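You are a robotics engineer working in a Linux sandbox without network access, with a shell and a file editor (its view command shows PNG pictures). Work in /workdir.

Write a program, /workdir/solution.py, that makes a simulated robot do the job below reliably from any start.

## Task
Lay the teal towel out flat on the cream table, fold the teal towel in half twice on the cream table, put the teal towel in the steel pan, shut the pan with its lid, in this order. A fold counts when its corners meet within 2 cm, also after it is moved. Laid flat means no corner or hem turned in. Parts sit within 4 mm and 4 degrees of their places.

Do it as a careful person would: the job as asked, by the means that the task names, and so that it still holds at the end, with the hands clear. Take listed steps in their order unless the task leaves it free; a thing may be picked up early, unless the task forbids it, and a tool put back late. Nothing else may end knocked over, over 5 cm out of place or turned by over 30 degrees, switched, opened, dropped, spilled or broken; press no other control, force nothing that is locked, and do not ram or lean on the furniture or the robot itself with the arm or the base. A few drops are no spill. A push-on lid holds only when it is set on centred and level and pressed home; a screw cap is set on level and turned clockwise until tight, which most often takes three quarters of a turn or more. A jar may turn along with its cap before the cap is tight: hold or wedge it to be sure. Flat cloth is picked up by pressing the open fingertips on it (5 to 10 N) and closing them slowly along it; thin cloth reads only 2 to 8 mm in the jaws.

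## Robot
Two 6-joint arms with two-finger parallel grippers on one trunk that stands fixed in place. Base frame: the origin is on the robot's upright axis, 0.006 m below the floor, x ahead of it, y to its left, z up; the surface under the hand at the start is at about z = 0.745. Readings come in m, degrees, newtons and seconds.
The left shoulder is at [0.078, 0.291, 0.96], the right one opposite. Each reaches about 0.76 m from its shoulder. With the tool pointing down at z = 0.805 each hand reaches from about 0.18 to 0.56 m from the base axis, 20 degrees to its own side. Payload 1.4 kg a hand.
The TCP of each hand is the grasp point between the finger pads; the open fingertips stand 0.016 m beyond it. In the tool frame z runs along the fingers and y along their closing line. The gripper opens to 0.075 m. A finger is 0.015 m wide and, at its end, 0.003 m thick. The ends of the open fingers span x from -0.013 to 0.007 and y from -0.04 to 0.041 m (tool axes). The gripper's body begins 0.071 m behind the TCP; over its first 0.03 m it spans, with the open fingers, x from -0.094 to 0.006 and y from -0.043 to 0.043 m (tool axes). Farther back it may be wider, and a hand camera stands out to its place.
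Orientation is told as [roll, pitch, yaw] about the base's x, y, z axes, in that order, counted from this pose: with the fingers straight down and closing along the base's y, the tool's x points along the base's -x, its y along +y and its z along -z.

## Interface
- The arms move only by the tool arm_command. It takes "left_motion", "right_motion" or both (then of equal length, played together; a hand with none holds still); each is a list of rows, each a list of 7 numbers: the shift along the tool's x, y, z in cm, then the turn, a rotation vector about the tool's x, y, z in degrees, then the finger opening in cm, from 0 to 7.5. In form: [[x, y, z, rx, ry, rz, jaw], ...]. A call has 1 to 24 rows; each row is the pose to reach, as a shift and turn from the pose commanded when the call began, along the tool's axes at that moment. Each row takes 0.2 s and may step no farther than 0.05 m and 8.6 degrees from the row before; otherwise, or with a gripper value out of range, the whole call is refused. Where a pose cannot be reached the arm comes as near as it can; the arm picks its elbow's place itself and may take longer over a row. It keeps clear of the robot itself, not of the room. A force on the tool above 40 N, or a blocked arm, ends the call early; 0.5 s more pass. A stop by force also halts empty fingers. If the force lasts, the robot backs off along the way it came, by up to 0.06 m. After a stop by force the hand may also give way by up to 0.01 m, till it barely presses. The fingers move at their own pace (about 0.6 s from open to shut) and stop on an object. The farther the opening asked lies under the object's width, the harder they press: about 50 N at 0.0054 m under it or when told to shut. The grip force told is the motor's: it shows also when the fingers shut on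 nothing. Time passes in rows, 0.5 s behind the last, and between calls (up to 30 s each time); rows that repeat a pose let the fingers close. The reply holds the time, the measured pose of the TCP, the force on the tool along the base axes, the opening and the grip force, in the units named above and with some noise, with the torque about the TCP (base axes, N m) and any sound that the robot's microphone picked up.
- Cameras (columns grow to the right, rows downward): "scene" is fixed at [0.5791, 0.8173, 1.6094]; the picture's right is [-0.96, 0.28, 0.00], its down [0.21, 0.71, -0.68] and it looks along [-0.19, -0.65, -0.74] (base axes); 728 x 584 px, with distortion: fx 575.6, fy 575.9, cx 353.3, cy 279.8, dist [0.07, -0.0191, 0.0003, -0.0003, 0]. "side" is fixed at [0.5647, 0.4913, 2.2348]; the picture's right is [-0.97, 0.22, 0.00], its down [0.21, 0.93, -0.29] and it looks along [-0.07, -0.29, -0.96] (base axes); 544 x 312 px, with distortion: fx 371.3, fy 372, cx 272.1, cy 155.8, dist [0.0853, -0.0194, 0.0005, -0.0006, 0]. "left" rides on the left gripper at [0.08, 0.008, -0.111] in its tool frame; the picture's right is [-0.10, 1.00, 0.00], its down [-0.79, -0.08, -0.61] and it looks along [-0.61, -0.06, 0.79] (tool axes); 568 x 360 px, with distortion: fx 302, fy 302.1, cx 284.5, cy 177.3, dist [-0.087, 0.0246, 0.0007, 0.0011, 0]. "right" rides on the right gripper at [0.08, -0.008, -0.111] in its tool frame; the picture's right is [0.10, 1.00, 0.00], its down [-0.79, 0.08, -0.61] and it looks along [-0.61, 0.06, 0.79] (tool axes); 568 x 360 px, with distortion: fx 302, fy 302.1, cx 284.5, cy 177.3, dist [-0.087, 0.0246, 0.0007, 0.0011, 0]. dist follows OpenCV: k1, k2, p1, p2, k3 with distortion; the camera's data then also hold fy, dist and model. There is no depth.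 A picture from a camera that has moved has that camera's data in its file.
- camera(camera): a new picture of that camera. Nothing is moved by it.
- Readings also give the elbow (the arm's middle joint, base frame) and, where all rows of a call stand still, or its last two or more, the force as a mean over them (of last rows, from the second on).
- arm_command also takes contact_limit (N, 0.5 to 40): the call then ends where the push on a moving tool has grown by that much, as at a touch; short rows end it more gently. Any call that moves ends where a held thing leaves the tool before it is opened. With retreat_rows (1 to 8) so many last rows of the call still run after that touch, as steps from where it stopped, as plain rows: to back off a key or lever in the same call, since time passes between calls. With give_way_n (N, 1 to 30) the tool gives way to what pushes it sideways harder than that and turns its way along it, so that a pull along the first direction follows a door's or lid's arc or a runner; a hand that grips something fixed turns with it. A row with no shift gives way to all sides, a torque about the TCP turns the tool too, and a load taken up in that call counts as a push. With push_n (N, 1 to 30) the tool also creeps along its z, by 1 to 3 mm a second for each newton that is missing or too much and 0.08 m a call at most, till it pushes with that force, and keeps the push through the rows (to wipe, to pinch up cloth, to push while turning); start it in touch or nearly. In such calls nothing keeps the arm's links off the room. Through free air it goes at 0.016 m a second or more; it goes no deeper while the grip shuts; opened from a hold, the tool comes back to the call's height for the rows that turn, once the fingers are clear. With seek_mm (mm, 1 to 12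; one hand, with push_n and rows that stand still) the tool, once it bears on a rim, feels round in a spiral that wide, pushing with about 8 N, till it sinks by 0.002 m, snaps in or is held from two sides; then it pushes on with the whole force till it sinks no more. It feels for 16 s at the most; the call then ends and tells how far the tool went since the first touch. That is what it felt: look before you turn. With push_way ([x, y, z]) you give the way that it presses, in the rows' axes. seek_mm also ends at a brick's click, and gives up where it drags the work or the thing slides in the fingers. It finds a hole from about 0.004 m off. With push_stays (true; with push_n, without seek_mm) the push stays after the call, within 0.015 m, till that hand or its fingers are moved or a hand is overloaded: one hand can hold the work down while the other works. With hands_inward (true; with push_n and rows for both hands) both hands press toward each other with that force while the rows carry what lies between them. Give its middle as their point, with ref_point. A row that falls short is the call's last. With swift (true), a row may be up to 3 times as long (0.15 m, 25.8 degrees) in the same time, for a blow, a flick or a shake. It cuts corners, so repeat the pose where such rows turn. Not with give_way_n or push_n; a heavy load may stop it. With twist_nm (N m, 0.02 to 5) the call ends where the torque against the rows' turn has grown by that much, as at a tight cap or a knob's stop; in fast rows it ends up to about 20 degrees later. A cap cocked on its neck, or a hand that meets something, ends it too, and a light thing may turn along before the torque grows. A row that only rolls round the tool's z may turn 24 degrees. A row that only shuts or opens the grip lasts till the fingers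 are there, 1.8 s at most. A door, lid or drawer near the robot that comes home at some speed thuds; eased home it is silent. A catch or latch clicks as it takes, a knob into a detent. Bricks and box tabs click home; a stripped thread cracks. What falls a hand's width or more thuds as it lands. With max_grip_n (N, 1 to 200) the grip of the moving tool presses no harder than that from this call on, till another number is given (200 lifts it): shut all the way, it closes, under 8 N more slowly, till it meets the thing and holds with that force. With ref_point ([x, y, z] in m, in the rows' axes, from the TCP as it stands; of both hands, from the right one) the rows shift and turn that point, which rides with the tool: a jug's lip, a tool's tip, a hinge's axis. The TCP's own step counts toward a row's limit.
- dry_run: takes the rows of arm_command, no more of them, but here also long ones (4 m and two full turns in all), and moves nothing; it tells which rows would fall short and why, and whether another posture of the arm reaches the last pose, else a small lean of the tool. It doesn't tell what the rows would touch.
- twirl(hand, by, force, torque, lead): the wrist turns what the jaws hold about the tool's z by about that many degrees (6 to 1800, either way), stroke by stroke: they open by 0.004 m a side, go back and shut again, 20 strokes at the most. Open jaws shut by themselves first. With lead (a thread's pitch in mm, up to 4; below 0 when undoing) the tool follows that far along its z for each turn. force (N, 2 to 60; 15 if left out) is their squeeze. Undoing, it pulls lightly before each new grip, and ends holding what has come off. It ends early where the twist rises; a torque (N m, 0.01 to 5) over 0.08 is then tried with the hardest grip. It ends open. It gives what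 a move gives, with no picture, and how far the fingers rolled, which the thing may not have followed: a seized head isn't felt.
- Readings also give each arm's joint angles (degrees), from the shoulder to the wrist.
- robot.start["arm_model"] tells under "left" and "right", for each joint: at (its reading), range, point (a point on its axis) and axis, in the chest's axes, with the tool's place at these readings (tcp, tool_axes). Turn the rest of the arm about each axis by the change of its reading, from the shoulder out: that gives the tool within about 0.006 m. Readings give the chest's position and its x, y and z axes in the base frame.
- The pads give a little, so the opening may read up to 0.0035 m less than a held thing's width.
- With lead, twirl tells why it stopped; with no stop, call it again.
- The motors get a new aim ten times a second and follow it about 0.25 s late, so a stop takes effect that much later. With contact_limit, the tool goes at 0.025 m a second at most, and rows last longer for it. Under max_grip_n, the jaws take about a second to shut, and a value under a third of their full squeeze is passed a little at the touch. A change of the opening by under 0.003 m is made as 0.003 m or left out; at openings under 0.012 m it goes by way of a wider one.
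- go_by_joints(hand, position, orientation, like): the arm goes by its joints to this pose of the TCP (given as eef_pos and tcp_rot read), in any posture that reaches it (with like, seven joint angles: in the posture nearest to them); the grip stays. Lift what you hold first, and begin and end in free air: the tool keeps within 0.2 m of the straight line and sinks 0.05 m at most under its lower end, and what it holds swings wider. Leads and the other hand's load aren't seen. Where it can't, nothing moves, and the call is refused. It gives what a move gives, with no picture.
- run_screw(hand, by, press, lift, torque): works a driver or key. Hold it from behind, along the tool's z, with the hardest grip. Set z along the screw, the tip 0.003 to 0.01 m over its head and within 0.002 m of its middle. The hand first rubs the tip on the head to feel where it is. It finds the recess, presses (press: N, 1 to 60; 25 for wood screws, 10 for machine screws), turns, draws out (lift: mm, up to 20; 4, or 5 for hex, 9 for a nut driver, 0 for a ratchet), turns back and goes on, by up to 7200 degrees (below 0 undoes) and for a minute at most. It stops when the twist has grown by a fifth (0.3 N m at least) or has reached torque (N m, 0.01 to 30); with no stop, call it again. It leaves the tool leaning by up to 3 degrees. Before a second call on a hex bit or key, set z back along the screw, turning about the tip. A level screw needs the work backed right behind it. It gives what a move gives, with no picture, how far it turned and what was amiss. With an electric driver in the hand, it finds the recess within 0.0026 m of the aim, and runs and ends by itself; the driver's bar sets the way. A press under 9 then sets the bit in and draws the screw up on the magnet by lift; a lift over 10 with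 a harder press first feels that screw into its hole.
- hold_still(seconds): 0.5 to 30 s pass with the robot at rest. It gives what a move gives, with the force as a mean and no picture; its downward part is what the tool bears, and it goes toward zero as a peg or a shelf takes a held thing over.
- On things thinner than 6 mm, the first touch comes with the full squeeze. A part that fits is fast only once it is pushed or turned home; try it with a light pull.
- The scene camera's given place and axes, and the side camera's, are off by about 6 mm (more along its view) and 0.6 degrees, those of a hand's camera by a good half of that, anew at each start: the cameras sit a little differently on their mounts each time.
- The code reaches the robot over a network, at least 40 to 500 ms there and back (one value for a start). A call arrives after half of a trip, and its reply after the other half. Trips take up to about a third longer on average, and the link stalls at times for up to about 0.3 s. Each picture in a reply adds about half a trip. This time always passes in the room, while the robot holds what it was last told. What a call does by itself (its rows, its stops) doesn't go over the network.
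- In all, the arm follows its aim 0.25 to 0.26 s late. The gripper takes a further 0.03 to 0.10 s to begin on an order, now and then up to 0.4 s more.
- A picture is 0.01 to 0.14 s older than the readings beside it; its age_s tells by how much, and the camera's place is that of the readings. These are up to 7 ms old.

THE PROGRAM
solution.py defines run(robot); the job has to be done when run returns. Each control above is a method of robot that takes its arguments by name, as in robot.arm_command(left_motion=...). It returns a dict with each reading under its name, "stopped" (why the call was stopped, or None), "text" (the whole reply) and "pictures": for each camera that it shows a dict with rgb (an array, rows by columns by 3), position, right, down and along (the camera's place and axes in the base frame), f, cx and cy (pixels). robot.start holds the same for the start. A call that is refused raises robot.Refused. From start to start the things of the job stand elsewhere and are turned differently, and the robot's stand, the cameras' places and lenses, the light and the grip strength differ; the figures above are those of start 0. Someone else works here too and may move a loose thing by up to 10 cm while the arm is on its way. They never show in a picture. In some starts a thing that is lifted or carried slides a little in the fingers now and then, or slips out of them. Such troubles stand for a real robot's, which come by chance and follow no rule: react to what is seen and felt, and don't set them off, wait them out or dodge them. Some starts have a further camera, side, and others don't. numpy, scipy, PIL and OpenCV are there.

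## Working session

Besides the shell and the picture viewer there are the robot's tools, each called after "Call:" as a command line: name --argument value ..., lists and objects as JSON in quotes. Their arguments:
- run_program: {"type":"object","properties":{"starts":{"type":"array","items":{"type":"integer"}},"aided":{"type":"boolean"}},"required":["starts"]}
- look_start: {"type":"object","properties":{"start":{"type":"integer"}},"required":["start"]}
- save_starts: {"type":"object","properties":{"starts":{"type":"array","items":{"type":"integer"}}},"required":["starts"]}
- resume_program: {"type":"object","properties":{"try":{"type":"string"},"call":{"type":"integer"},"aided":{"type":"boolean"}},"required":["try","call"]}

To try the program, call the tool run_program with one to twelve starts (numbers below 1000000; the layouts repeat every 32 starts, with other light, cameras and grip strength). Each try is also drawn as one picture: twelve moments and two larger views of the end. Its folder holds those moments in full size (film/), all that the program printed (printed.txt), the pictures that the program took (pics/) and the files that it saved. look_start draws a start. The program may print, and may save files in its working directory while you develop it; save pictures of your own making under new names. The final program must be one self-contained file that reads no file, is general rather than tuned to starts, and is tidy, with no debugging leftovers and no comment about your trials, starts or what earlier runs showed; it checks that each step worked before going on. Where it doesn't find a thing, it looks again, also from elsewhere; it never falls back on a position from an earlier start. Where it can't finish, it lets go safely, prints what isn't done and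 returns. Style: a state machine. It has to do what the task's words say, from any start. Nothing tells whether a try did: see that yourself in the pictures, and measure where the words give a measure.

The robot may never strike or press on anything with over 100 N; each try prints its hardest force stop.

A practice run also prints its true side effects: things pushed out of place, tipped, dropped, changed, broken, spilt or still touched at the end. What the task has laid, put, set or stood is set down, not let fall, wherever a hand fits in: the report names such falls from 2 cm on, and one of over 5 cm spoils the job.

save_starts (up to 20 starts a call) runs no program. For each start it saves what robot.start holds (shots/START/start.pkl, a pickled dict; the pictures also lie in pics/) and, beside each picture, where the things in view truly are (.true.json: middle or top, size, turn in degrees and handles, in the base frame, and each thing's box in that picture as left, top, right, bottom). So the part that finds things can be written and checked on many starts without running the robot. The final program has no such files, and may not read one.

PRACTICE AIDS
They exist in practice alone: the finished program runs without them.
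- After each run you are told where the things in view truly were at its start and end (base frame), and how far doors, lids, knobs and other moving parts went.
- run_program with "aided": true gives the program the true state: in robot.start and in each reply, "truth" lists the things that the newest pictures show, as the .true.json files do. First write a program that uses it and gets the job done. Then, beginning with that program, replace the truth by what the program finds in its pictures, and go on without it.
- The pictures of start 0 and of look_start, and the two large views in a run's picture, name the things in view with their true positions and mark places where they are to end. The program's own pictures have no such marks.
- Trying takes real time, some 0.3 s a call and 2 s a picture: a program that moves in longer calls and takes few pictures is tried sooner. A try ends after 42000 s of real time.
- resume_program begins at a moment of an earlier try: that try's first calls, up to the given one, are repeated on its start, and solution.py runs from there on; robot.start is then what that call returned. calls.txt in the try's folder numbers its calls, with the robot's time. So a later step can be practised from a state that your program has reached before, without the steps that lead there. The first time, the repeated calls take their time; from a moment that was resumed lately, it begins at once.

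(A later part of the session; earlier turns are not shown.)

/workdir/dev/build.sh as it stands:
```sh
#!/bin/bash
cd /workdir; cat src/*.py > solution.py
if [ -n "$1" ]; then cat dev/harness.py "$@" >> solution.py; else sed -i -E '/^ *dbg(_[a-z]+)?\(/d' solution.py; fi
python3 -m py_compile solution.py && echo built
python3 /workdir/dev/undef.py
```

Call:
run_program --starts '[2012,124,156,109,110,113,116,117,121,126,134,135]' --aided true

```text
start 2012: the program ran to its end; ended at 305 s after 180 calls; force stops 0; side effects: face towel on the floor; picture: runs/127_start2012/film.png
truly, at the start (base frame, m): teal towel middle [0.557, 0.063, 0.773], its own corners [[0.582, 0.161, 0.754], [0.609, -0.001, 0.753], [0.64, 0.074, 0.768], [0.405, 0.076, 0.753]], 24% lying open; cream table top [0.593, 0.123, 0.75], turned -77.0 degrees; steel pan top [0.519, -0.245, 0.754], turned -168.0 degrees; steel pan middle [0.519, -0.245, 0.78], turned -168.0 degrees; clear pan lid middle [0.45, 0.448, 0.77], turned -32.0 degrees
truly, at the end (base frame, m): teal towel middle [0.018, 0.882, 0.027], its own corners [[-0.071, 0.791, 0.013], [0.155, 0.883, 0.013], [-0.076, 0.765, 0.024], [0.099, 0.903, 0.061]], 31% lying open; cream table top [0.593, 0.123, 0.75], turned -77.0 degrees; steel pan top [0.519, -0.235, 0.754], turned -169.0 degrees; steel pan middle [0.519, -0.235, 0.78], turned -169.0 degrees; clear pan lid middle [0.52, -0.236, 0.822], turned -169.0 degrees

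start 124: the program ran to its end; ended at 332 s after 192 calls; force stops 0; side effects: face towel on the floor; picture: runs/127_start124/film.png
truly, at the start (base frame, m): teal towel middle [0.503, -0.155, 0.756], its own corners [[0.528, -0.057, 0.736], [0.555, -0.218, 0.735], [0.587, -0.143, 0.75], [0.351, -0.141, 0.735]], 24% lying open; cream table top [0.54, -0.094, 0.732], turned -77.0 degrees; steel pan top [0.465, -0.462, 0.736], turned -168.0 degrees; steel pan middle [0.465, -0.462, 0.762], turned -168.0 degrees; clear pan lid middle [0.396, 0.231, 0.752], turned -32.0 degrees
truly, at the end (base frame, m): teal towel middle [-0.027, -0.886, 0.01], its own corners [[-0.061, -0.809, -0.005], [-0.099, -1.012, -0.005], [-0.093, -0.766, 0.016], [-0.084, -0.796, 0.04]], 29% lying open; cream table top [0.54, -0.094, 0.732], turned -77.0 degrees; steel pan top [0.464, -0.458, 0.736], turned -168.0 degrees; steel pan middle [0.464, -0.458, 0.762], turned -168.0 degrees; clear pan lid middle [0.465, -0.46, 0.804], turned -168.0 degrees

start 156: the program ran to its end; ended at 325 s after 191 calls; force stops 0; side effects: face towel on the floor; picture: runs/127_start156/film.png
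truly, at the start (base frame, m): teal towel middle [0.503, -0.155, 0.755], its own corners [[0.528, -0.057, 0.735], [0.555, -0.218, 0.734], [0.587, -0.143, 0.749], [0.351, -0.141, 0.734]], 24% lying open; cream table top [0.54, -0.094, 0.731], turned -77.0 degrees; steel pan top [0.465, -0.462, 0.735], turned -168.0 degrees; steel pan middle [0.465, -0.462, 0.761], turned -168.0 degrees; clear pan lid middle [0.396, 0.231, 0.751], turned -32.0 degrees
truly, at the end (base frame, m): teal towel middle [-0.013, -0.892, 0.013], its own corners [[-0.079, -0.906, -0.006], [0.056, -0.975, -0.006], [-0.149, -0.884, -0.006], [-0.047, -0.953, 0.06]], 26% lying open; cream table top [0.54, -0.094, 0.731], turned -77.0 degrees; steel pan top [0.464, -0.45, 0.735], turned -170.0 degrees; steel pan middle [0.464, -0.45, 0.761], turned -170.0 degrees; clear pan lid middle [0.465, -0.449, 0.803], turned -170.0 degrees

start 109: the program ran to its end; ended at 388 s after 186 calls; force stops 0; side effects: none; picture: runs/127_start109/film.png
truly, at the start (base frame, m): teal towel middle [0.353, 0.217, 0.76], its own corners [[0.412, 0.307, 0.743], [0.4, 0.16, 0.748], [0.417, 0.211, 0.786], [0.212, 0.268, 0.74]], 26% lying open; cream table top [0.456, 0.194, 0.737], turned -58.0 degrees; steel pan top [0.645, -0.089, 0.741], turned 147.0 degrees; steel pan middle [0.645, -0.089, 0.767], turned 147.0 degrees; clear pan lid middle [0.207, 0.462, 0.757], turned 24.0 degrees
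truly, at the end (base frame, m): teal towel middle [0.619, 0.46, 0.766], its own corners [[0.57, 0.556, 0.74], [0.565, 0.525, 0.74], [0.625, 0.418, 0.74], [0.609, 0.484, 0.771]], 19% lying open; cream table top [0.456, 0.194, 0.737], turned -58.0 degrees; steel pan top [0.61, -0.102, 0.741], turned 147.0 degrees; steel pan middle [0.61, -0.102, 0.767], turned 147.0 degrees; clear pan lid middle [0.022, 0.479, 0.757], turned -6.0 degrees

start 110: the program ran to its end; ended at 344 s after 199 calls; force stops 0; side effects: face towel on the floor; picture: runs/127_start110/film.png
truly, at the start (base frame, m): teal towel middle [0.384, -0.031, 0.755], its own corners [[0.466, 0.04, 0.738], [0.402, -0.111, 0.735], [0.431, -0.049, 0.791], [0.265, 0.055, 0.736]], 26% lying open; cream table top [0.489, -0.033, 0.733], turned -87.0 degrees; steel pan top [0.521, -0.391, 0.737], turned 59.0 degrees; steel pan middle [0.521, -0.391, 0.763], turned 59.0 degrees; clear pan lid middle [0.416, 0.3, 0.753], turned -147.0 degrees
truly, at the end (base frame, m): teal towel middle [-0.065, -0.873, 0.013], its own corners [[-0.094, -0.901, -0.004], [-0.019, -0.877, -0.005], [-0.083, -1.047, -0.004], [-0.116, -0.934, -0.005]], 25% lying open; cream table top [0.489, -0.033, 0.733], turned -87.0 degrees; steel pan top [0.522, -0.387, 0.737], turned 59.0 degrees; steel pan middle [0.522, -0.387, 0.763], turned 59.0 degrees; clear pan lid middle [0.524, -0.386, 0.805], turned -121.0 degrees

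start 113: the program ran to its end; ended at 323 s after 185 calls; force stops 0; side effects: face towel on the floor; picture: runs/127_start113/film.png
truly, at the start (base frame, m): teal towel middle [0.447, 0.029, 0.771], its own corners [[0.547, 0.065, 0.754], [0.446, -0.044, 0.759], [0.499, -0.02, 0.786], [0.365, 0.157, 0.752]], 26% lying open; cream table top [0.481, -0.008, 0.749], turned -99.0 degrees; steel pan top [0.423, -0.362, 0.753], turned -43.0 degrees; steel pan middle [0.423, -0.362, 0.779], turned -43.0 degrees; clear pan lid middle [0.577, 0.355, 0.769], turned -15.0 degrees
truly, at the end (base frame, m): teal towel middle [-0.027, 0.874, 0.03], its own corners [[-0.024, 0.912, 0.012], [-0.102, 0.832, 0.012], [-0.172, 0.859, 0.022], [-0.058, 0.857, 0.033]], 25% lying open; cream table top [0.481, -0.008, 0.749], turned -99.0 degrees; steel pan top [0.423, -0.354, 0.753], turned -45.0 degrees; steel pan middle [0.423, -0.354, 0.779], turned -45.0 degrees; clear pan lid middle [0.423, -0.352, 0.821], turned 135.0 degrees

start 116: the program ran to its end; ended at 383 s after 190 calls; force stops 0; side effects: face towel on the floor; picture: runs/127_start116/film.png
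truly, at the start (base frame, m): teal towel middle [0.373, 0.063, 0.756], its own corners [[0.44, 0.149, 0.739], [0.406, -0.012, 0.737], [0.422, 0.055, 0.792], [0.24, 0.125, 0.737]], 26% lying open; cream table top [0.477, 0.082, 0.734], turned -76.0 degrees; steel pan top [0.567, -0.218, 0.738], turned -179.0 degrees; steel pan middle [0.567, -0.218, 0.764], turned -179.0 degrees; clear pan lid middle [0.321, 0.413, 0.754], turned 166.0 degrees
truly, at the end (base frame, m): teal towel middle [-0.051, 0.865, 0.017], its own corners [[0.063, 0.828, -0.003], [-0.03, 0.948, 0.001], [-0.105, 0.785, -0.003], [-0.094, 1.014, 0.004]], 27% lying open; cream table top [0.477, 0.082, 0.734], turned -76.0 degrees; steel pan top [0.557, -0.214, 0.738], turned -178.0 degrees; steel pan middle [0.557, -0.214, 0.764], turned -178.0 degrees; clear pan lid middle [0.559, -0.213, 0.806], turned 2.0 degrees

start 117: the program ran to its end; ended at 463 s after 290 calls; force stops 0; side effects: face towel on the floor; picture: runs/127_start117/film.png
truly, at the start (base frame, m): teal towel middle [0.498, 0.032, 0.765], its own corners [[0.586, 0.095, 0.749], [0.508, -0.049, 0.746], [0.543, 0.01, 0.802], [0.388, 0.129, 0.746]], 26% lying open; cream table top [0.602, 0.02, 0.743], turned -93.0 degrees; steel pan top [0.546, -0.378, 0.747], turned 118.0 degrees; steel pan middle [0.546, -0.378, 0.773], turned 118.0 degrees; clear pan lid middle [0.534, 0.382, 0.763], turned 104.0 degrees
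truly, at the end (base frame, m): teal towel middle [0.024, 0.865, 0.025], its own corners [[0.042, 0.886, 0.018], [0.012, 0.9, 0.006], [-0.087, 0.878, 0.01], [0.054, 0.881, 0.012]], 26% lying open; cream table top [0.602, 0.02, 0.743], turned -93.0 degrees; steel pan top [0.548, -0.394, 0.747], turned 121.0 degrees; steel pan middle [0.548, -0.394, 0.773], turned 121.0 degrees; clear pan lid middle [0.548, -0.395, 0.815], turned 121.0 degrees

start 121: the program ran to its end; ended at 361 s after 208 calls; force stops 0; side effects: face towel on the floor; picture: runs/127_start121/film.png
truly, at the start (base frame, m): teal towel middle [0.414, 0.022, 0.756], its own corners [[0.5, 0.077, 0.737], [0.408, -0.066, 0.736], [0.486, -0.033, 0.751], [0.306, 0.127, 0.736]], 25% lying open; cream table top [0.547, 0.046, 0.733], turned -76.0 degrees; steel pan top [0.541, -0.342, 0.737], turned -113.0 degrees; steel pan middle [0.541, -0.342, 0.763], turned -113.0 degrees; clear pan lid middle [0.421, 0.431, 0.753], turned -178.0 degrees
truly, at the end (base frame, m): teal towel middle [-0.052, 0.87, 0.014], its own corners [[-0.005, 0.863, -0.004], [-0.175, 0.923, -0.004], [-0.118, 0.975, -0.004], [0.079, 0.928, -0.004]], 31% lying open; cream table top [0.547, 0.046, 0.733], turned -76.0 degrees; steel pan top [0.525, -0.341, 0.737], turned -114.0 degrees; steel pan middle [0.525, -0.341, 0.763], turned -114.0 degrees; clear pan lid middle [0.525, -0.34, 0.805], turned -114.0 degrees

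start 126: the program ran to its end; ended at 403 s after 217 calls; force stops 0; side effects: face towel on the floor; picture: runs/127_start126/film.png
truly, at the start (base frame, m): teal towel middle [0.418, 0.011, 0.755], its own corners [[0.469, 0.108, 0.74], [0.446, -0.055, 0.738], [0.439, 0.0, 0.8], [0.273, 0.052, 0.738]], 29% lying open; cream table top [0.489, 0.008, 0.735], turned -82.0 degrees; steel pan top [0.514, -0.405, 0.739], turned 2.0 degrees; steel pan middle [0.514, -0.405, 0.765], turned 2.0 degrees; clear pan lid middle [0.4, 0.404, 0.755], turned -43.0 degrees
truly, at the end (base frame, m): teal towel middle [-0.069, 0.857, 0.017], its own corners [[-0.076, 0.827, 0.014], [-0.044, 0.772, -0.003], [-0.229, 0.844, -0.002], [-0.11, 0.981, -0.001]], 25% lying open; cream table top [0.489, 0.008, 0.735], turned -82.0 degrees; steel pan top [0.517, -0.398, 0.739], turned 1.0 degrees; steel pan middle [0.517, -0.398, 0.765], turned 1.0 degrees; clear pan lid middle [0.516, -0.397, 0.807], turned -179.0 degrees

start 134: the program ran to its end; ended at 393 s after 197 calls; force stops 0; side effects: face towel on the floor; picture: runs/127_start134/film.png
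truly, at the start (base frame, m): teal towel middle [0.446, 0.102, 0.768], its own corners [[0.538, 0.165, 0.752], [0.473, 0.026, 0.758], [0.47, 0.082, 0.81], [0.335, 0.195, 0.749]], 26% lying open; cream table top [0.537, 0.115, 0.746], turned -87.0 degrees; steel pan top [0.464, -0.326, 0.75], turned 12.0 degrees; steel pan middle [0.464, -0.326, 0.776], turned 12.0 degrees; clear pan lid middle [0.502, 0.563, 0.766], turned -61.0 degrees
truly, at the end (base frame, m): teal towel middle [-0.021, 0.878, 0.026], its own corners [[-0.014, 0.933, 0.008], [-0.107, 0.782, 0.009], [-0.126, 0.985, 0.009], [0.003, 1.04, 0.009]], 31% lying open; cream table top [0.537, 0.115, 0.746], turned -87.0 degrees; steel pan top [0.459, -0.312, 0.75], turned 10.0 degrees; steel pan middle [0.459, -0.312, 0.776], turned 10.0 degrees; clear pan lid middle [0.46, -0.31, 0.818], turned -170.0 degrees

start 135: the program ran to its end; ended at 311 s after 186 calls; force stops 0; side effects: face towel is still touched; picture: runs/127_start135/film.png
truly, at the start (base frame, m): teal towel middle [0.386, -0.153, 0.758], its own corners [[0.486, -0.11, 0.744], [0.371, -0.227, 0.741], [0.387, -0.162, 0.802], [0.295, -0.033, 0.741]], 29% lying open; cream table top [0.479, -0.13, 0.738], turned -104.0 degrees; steel pan top [0.417, -0.47, 0.742], turned 159.0 degrees; steel pan middle [0.417, -0.47, 0.768], turned 159.0 degrees; clear pan lid middle [0.438, 0.25, 0.758], turned 63.0 degrees
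truly, at the end (base frame, m): teal towel middle [0.237, -0.355, 0.765], its own corners [[0.344, -0.334, 0.743], [0.136, -0.451, 0.747], [0.123, -0.308, 0.741], [0.281, -0.252, 0.741]], 21% lying open; cream table top [0.479, -0.13, 0.738], turned -104.0 degrees; steel pan top [0.421, -0.459, 0.742], turned 160.0 degrees; steel pan middle [0.421, -0.459, 0.768], turned 160.0 degrees; clear pan lid middle [0.421, -0.46, 0.81], turned -20.0 degrees
```

```bash
cd /workdir && dev/build.sh && for s in 2012 124 156 110 113 116 117 121 126 134 135; do echo "== $s"; grep -h "above\|FAILED\| s, " runs/127_start$s/log.txt | cut -c1-130; done; echo; cut -c1-150 runs/127_start109/log.txt; grep -h "^[0-9]* t" runs/127_start2012/log.txt | tr '\n' ' '
```

```text
built
undefined set() set() unused set()
== 2012
     38 above 0 left lid err [-3, 4, -1] 0.2 kept lid err [-3, 4, -1] 0.2
     83 above 0 left lid err [-3, 5, -1] 0.1 kept lid err [-3, 5, -1] 0.1
     102 above 0 right pan err [17, 9, 51] 0.7 kept pan err [17, 9, -1] 0.7
     109 above 0 right lid err [11, 11, -1] 0.4 kept lid err [-1, -3, -1] 0.4
== 124
     43 above 1 left lid err [-1, 1, 1] 0.4 kept lid err [0, -1, 1] 0.4
     93 above 1 left lid err [-2, 6, 1] -0.1 kept lid err [-4, 4, 1] -0.1
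     116 above 1 right pan err [0, 3, 53] 0.7 kept pan err [0, 3, 1] 0.7
     122 above 1 right lid err [3, 11, 1] -0.5 kept lid err [-1, 5, 1] -0.5
== 156
     39 above 0 left lid err [-4, -1, -1] -0.3 kept lid err [-4, -1, -1] -0.3
     86 above 0 left lid err [-4, 4, -1] -0.5 kept lid err [-4, 4, -1] -0.5
     106 above 0 right pan err [7, 3, 51] -0.2 kept pan err [7, 3, -1] -0.2
     108 above 0 right lid err [-1, 13, -1] 1.5 kept lid err [-1, 13, -1] 1.5
== 110
     43 above 1 left lid err [-2, 5, 0] -0.4 kept lid err [-3, 3, 0] -0.4
     93 above 1 left lid err [-3, 5, 0] -0.2 kept lid err [-5, 4, 0] -0.2
     118 above 1 right pan err [1, 1, 52] -0.1 kept pan err [1, 1, 0] -0.1
     124 above 1 right lid err [-1, -1, 0] 0.5 kept lid err [-2, 0, 0] 0.5
== 113
     38 above 0 left lid err [1, -1, 1] 0.1 kept lid err [1, -1, 1] 0.1
     83 above 0 left lid err [-2, 4, 1] -0.2 kept lid err [-2, 4, 1] -0.2
     102 above 0 right pan err [-6, 1, 53] -1.2 kept pan err [-6, 1, 1] -1.2
     104 above 0 right lid err [2, 7, 1] -0.5 kept lid err [2, 7, 1] -0.5
== 116
     38 above 0 left lid err [0, 0, 1] -0.4 kept lid err [0, 0, 1] -0.4
     85 above 0 left lid err [0, 3, 1] 0.4 kept lid err [0, 3, 1] 0.4
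     104 above 0 right pan err [-7, -6, 53] 0.6 kept pan err [-7, -6, 1] 0.6
     106 above 0 right lid err [-1, 2, 1] -0.4 kept lid err [-1, 2, 1] -0.4
== 117
     38 above 0 left lid err [10, 6, 1] -0.4 kept lid err [10, 6, 1] -0.4
     83 above 0 left lid err [2, 2, 1] 0.3 kept lid err [2, 2, 1] 0.3
     104 above 0 right pan err [-1, -4, 53] 0.9 kept pan err [-1, -4, 1] 0.9
     106 above 0 right lid err [1, 1, 1] 0.3 kept lid err [1, 1, 1] 0.3
   FAILED at 195 shut:2215 < shut_pan:2793
310 s, SHUT_PAN: the lid didn't sink into the pan
     216 above 0 right pan err [0, -3, 53] 0.7 kept pan err [0, -3, 1] 0.7
     218 above 0 right lid err [2, 2, 1] 0.3 kept lid err [2, 2, 1] 0.3
== 121
     37 above 0 left lid err [-2, 1, 0] -0.0 kept lid err [-2, 1, 0] -0.0
     84 above 0 left lid err [-3, 3, 0] 0.2 kept lid err [-3, 3, 0] 0.2
   FAILED at 92 grasp:2024 < take:2031 < shift:2089 < fetch_lid:2781
175 s, FETCH_LID: the fingers missed the lid's knob
     104 above 0 left lid err [-2, 5, 0] -0.8 kept lid err [-2, 5, 0] -0.8
     123 above 0 right pan err [0, -6, 52] -0.1 kept pan err [0, -6, 0] -0.1
     125 above 0 right lid err [-2, 1, 0] 0.3 kept lid err [-2, 1, 0] 0.3
== 126
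     37 above 0 left lid err [-1, 1, -1] -0.3 kept lid err [-1, 1, -1] -0.3
146 s, GRAB: a place is out of reach
     123 above 0 left lid err [-2, 4, -1] -0.5 kept lid err [-2, 4, -1] -0.5
     143 above 0 right pan err [3, -4, 51] 0.3 kept pan err [3, -4, -1] 0.3
     145 above 0 right lid err [-1, -1, -1] -0.1 kept lid err [-1, -1, -1] -0.1
== 134
     35 above 1 left lid err [0, 3, 0] 0.0 kept lid err [2, 3, 0] 0.0
     86 above 1 left lid err [0, 3, 0] -0.9 kept lid err [-6, 2, 0] -0.9
     108 above 1 right pan err [1, 5, 52] -0.4 kept pan err [1, 5, 0] -0.4
     115 above 1 right lid err [5, 10, 0] -0.7 kept lid err [-1, -4, 0] -0.7
== 135
     38 above 0 left lid err [-1, 1, 1] -0.4 kept lid err [-1, 1, 1] -0.4
     89 above 0 left lid err [-3, 5, 1] 0.5 kept lid err [-3, 5, 1] 0.5
     109 above 0 right pan err [-4, -2, 53] 1.3 kept pan err [-4, -2, 1] 1.3
     111 above 0 right lid err [0, 0, 1] -0.0 kept lid err [0, 0, 1] -0.0

0 t0 CALIBRATE 
     34 lid err [-4, 1, 1] -0.1 pan err [0, 1, 1] 0.4 table err [-8, -15, 1] 0.7
34 t65 MOVE_PAN 
     36 locate right True 0.84 moved 0 pan err [0, 0, 1] 0.3
     42 wall 0.0029 [500, -170, 792] [-39, -10, 0]
     49 PAN [610, -102, 767] 147.0 goal [606, -99, 738] 147
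49 t98 MOVE_PAN 
     51 locate right True 0.88 moved 3 pan err [-1, 2, 1] 0.1
     51 PAN [610, -102, 767] 147.0 goal [606, -99, 738] 147
51 t100 CLEAR_SITE 
     57 locate left True 0.83 moved 2 lid err [-5, 2, 1] -0.0
     59 knob 0.44189996 [0.2014, 0.4711, 0.7705]
     59 above 1 left lid err [-6, 9, 1] -0.0 kept lid err [-5, 2, 1] -0.0
     71 site [380, 250] -5 lid gap 114
71 t140 CLEAR_SITE 
     73 locate scene False 0.17 moved 0 lid err [-2, 6, 1] 0.0
     74 locate left False 0.00 moved 0 lid err [-2, 6, 1] 0.0
     74 site [380, 250] -5 lid gap 114
74 t143 INSPECT 
     76 locate scene False 0.17 moved 0 lid err [-2, 6, 1] 0.0
     77 locate left False 0.00 moved 0 lid err [-2, 6, 1] 0.0
     81 shape [321, 220] yaw -3 area 0.031 size [220, 226] w [145, 177] l [152, 215] ang [82, 114, 143, 105] rag 45 | open 0.26 [[412, 307, 5], [400, 
81 t157 GRAB 
     99 held
99 t202 FETCH_LID 
     101 locate left True 0.93 moved 7 lid err [-8, 2, 1] 0.4
   FAILED at 101 fetch_lid:2784
205 s, FETCH_LID: the lid is out of reach
101 t205 RECOVER 
107 t221 FREE_LID 
     108 locate left False 0.00 moved 0 lid err [-8, 2, 1] 0.4
     117 knob 0.28201148 [0.8283, -0.2977, 0.7835]
117 t237 FETCH_LID 
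     119 locate left True 0.91 moved 1 lid err [-7, 2, 1] 0.4
   FAILED at 119 fetch_lid:2784
242 s, FETCH_LID: the lid is out of reach
119 t242 RECOVER 
125 t260 FREE_LID 
     126 locate left False 0.00 moved 0 lid err [-7, 2, 1] 0.4
     135 knob 0.1 [0.3683, -0.3417, 0.7685]
135 t276 FETCH_LID 
     137 locate left True 0.91 moved 0 lid err [-7, 2, 1] 0.3
   FAILED at 137 fetch_lid:2784
281 s, FETCH_LID: the lid is out of reach
137 t281 RECOVER 
143 t299 FREE_LID 
     144 locate left False 0.00 moved 0 lid err [-7, 2, 1] 0.3
     153 knob 0.28074983 [0.8343, -0.3017, 0.7785]
153 t316 FETCH_LID 
     155 locate left True 0.91 moved 0 lid err [-7, 3, 1] 0.3
   FAILED at 155 fetch_lid:2784
320 s, FETCH_LID: the lid is out of reach
155 t320 RECOVER 
161 t338 FREE_LID 
     162 locate left False 0.00 moved 0 lid err [-7, 3, 1] 0.3
     171 knob 0.28117716 [0.8243, -0.2957, 0.7885]
   FAILED at 180 grasp:2024 < take_off:2123 < free_lid:2812
373 s, FREE_LID: the fingers missed the lid's knob
180 t373 RECOVER 
186 stop at free_lid
real 481 cpu 27
0 t0 CALIBRATE  34 t58 CLEAR_SITE  50 t92 CLEAR_SITE  52 t94 INSPECT  58 t104 GRAB  79 t149 FETCH_LID  95 t178 FETCH_LID  97 t181 SHUT_PAN  170 t286 CHECK_LID  
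```

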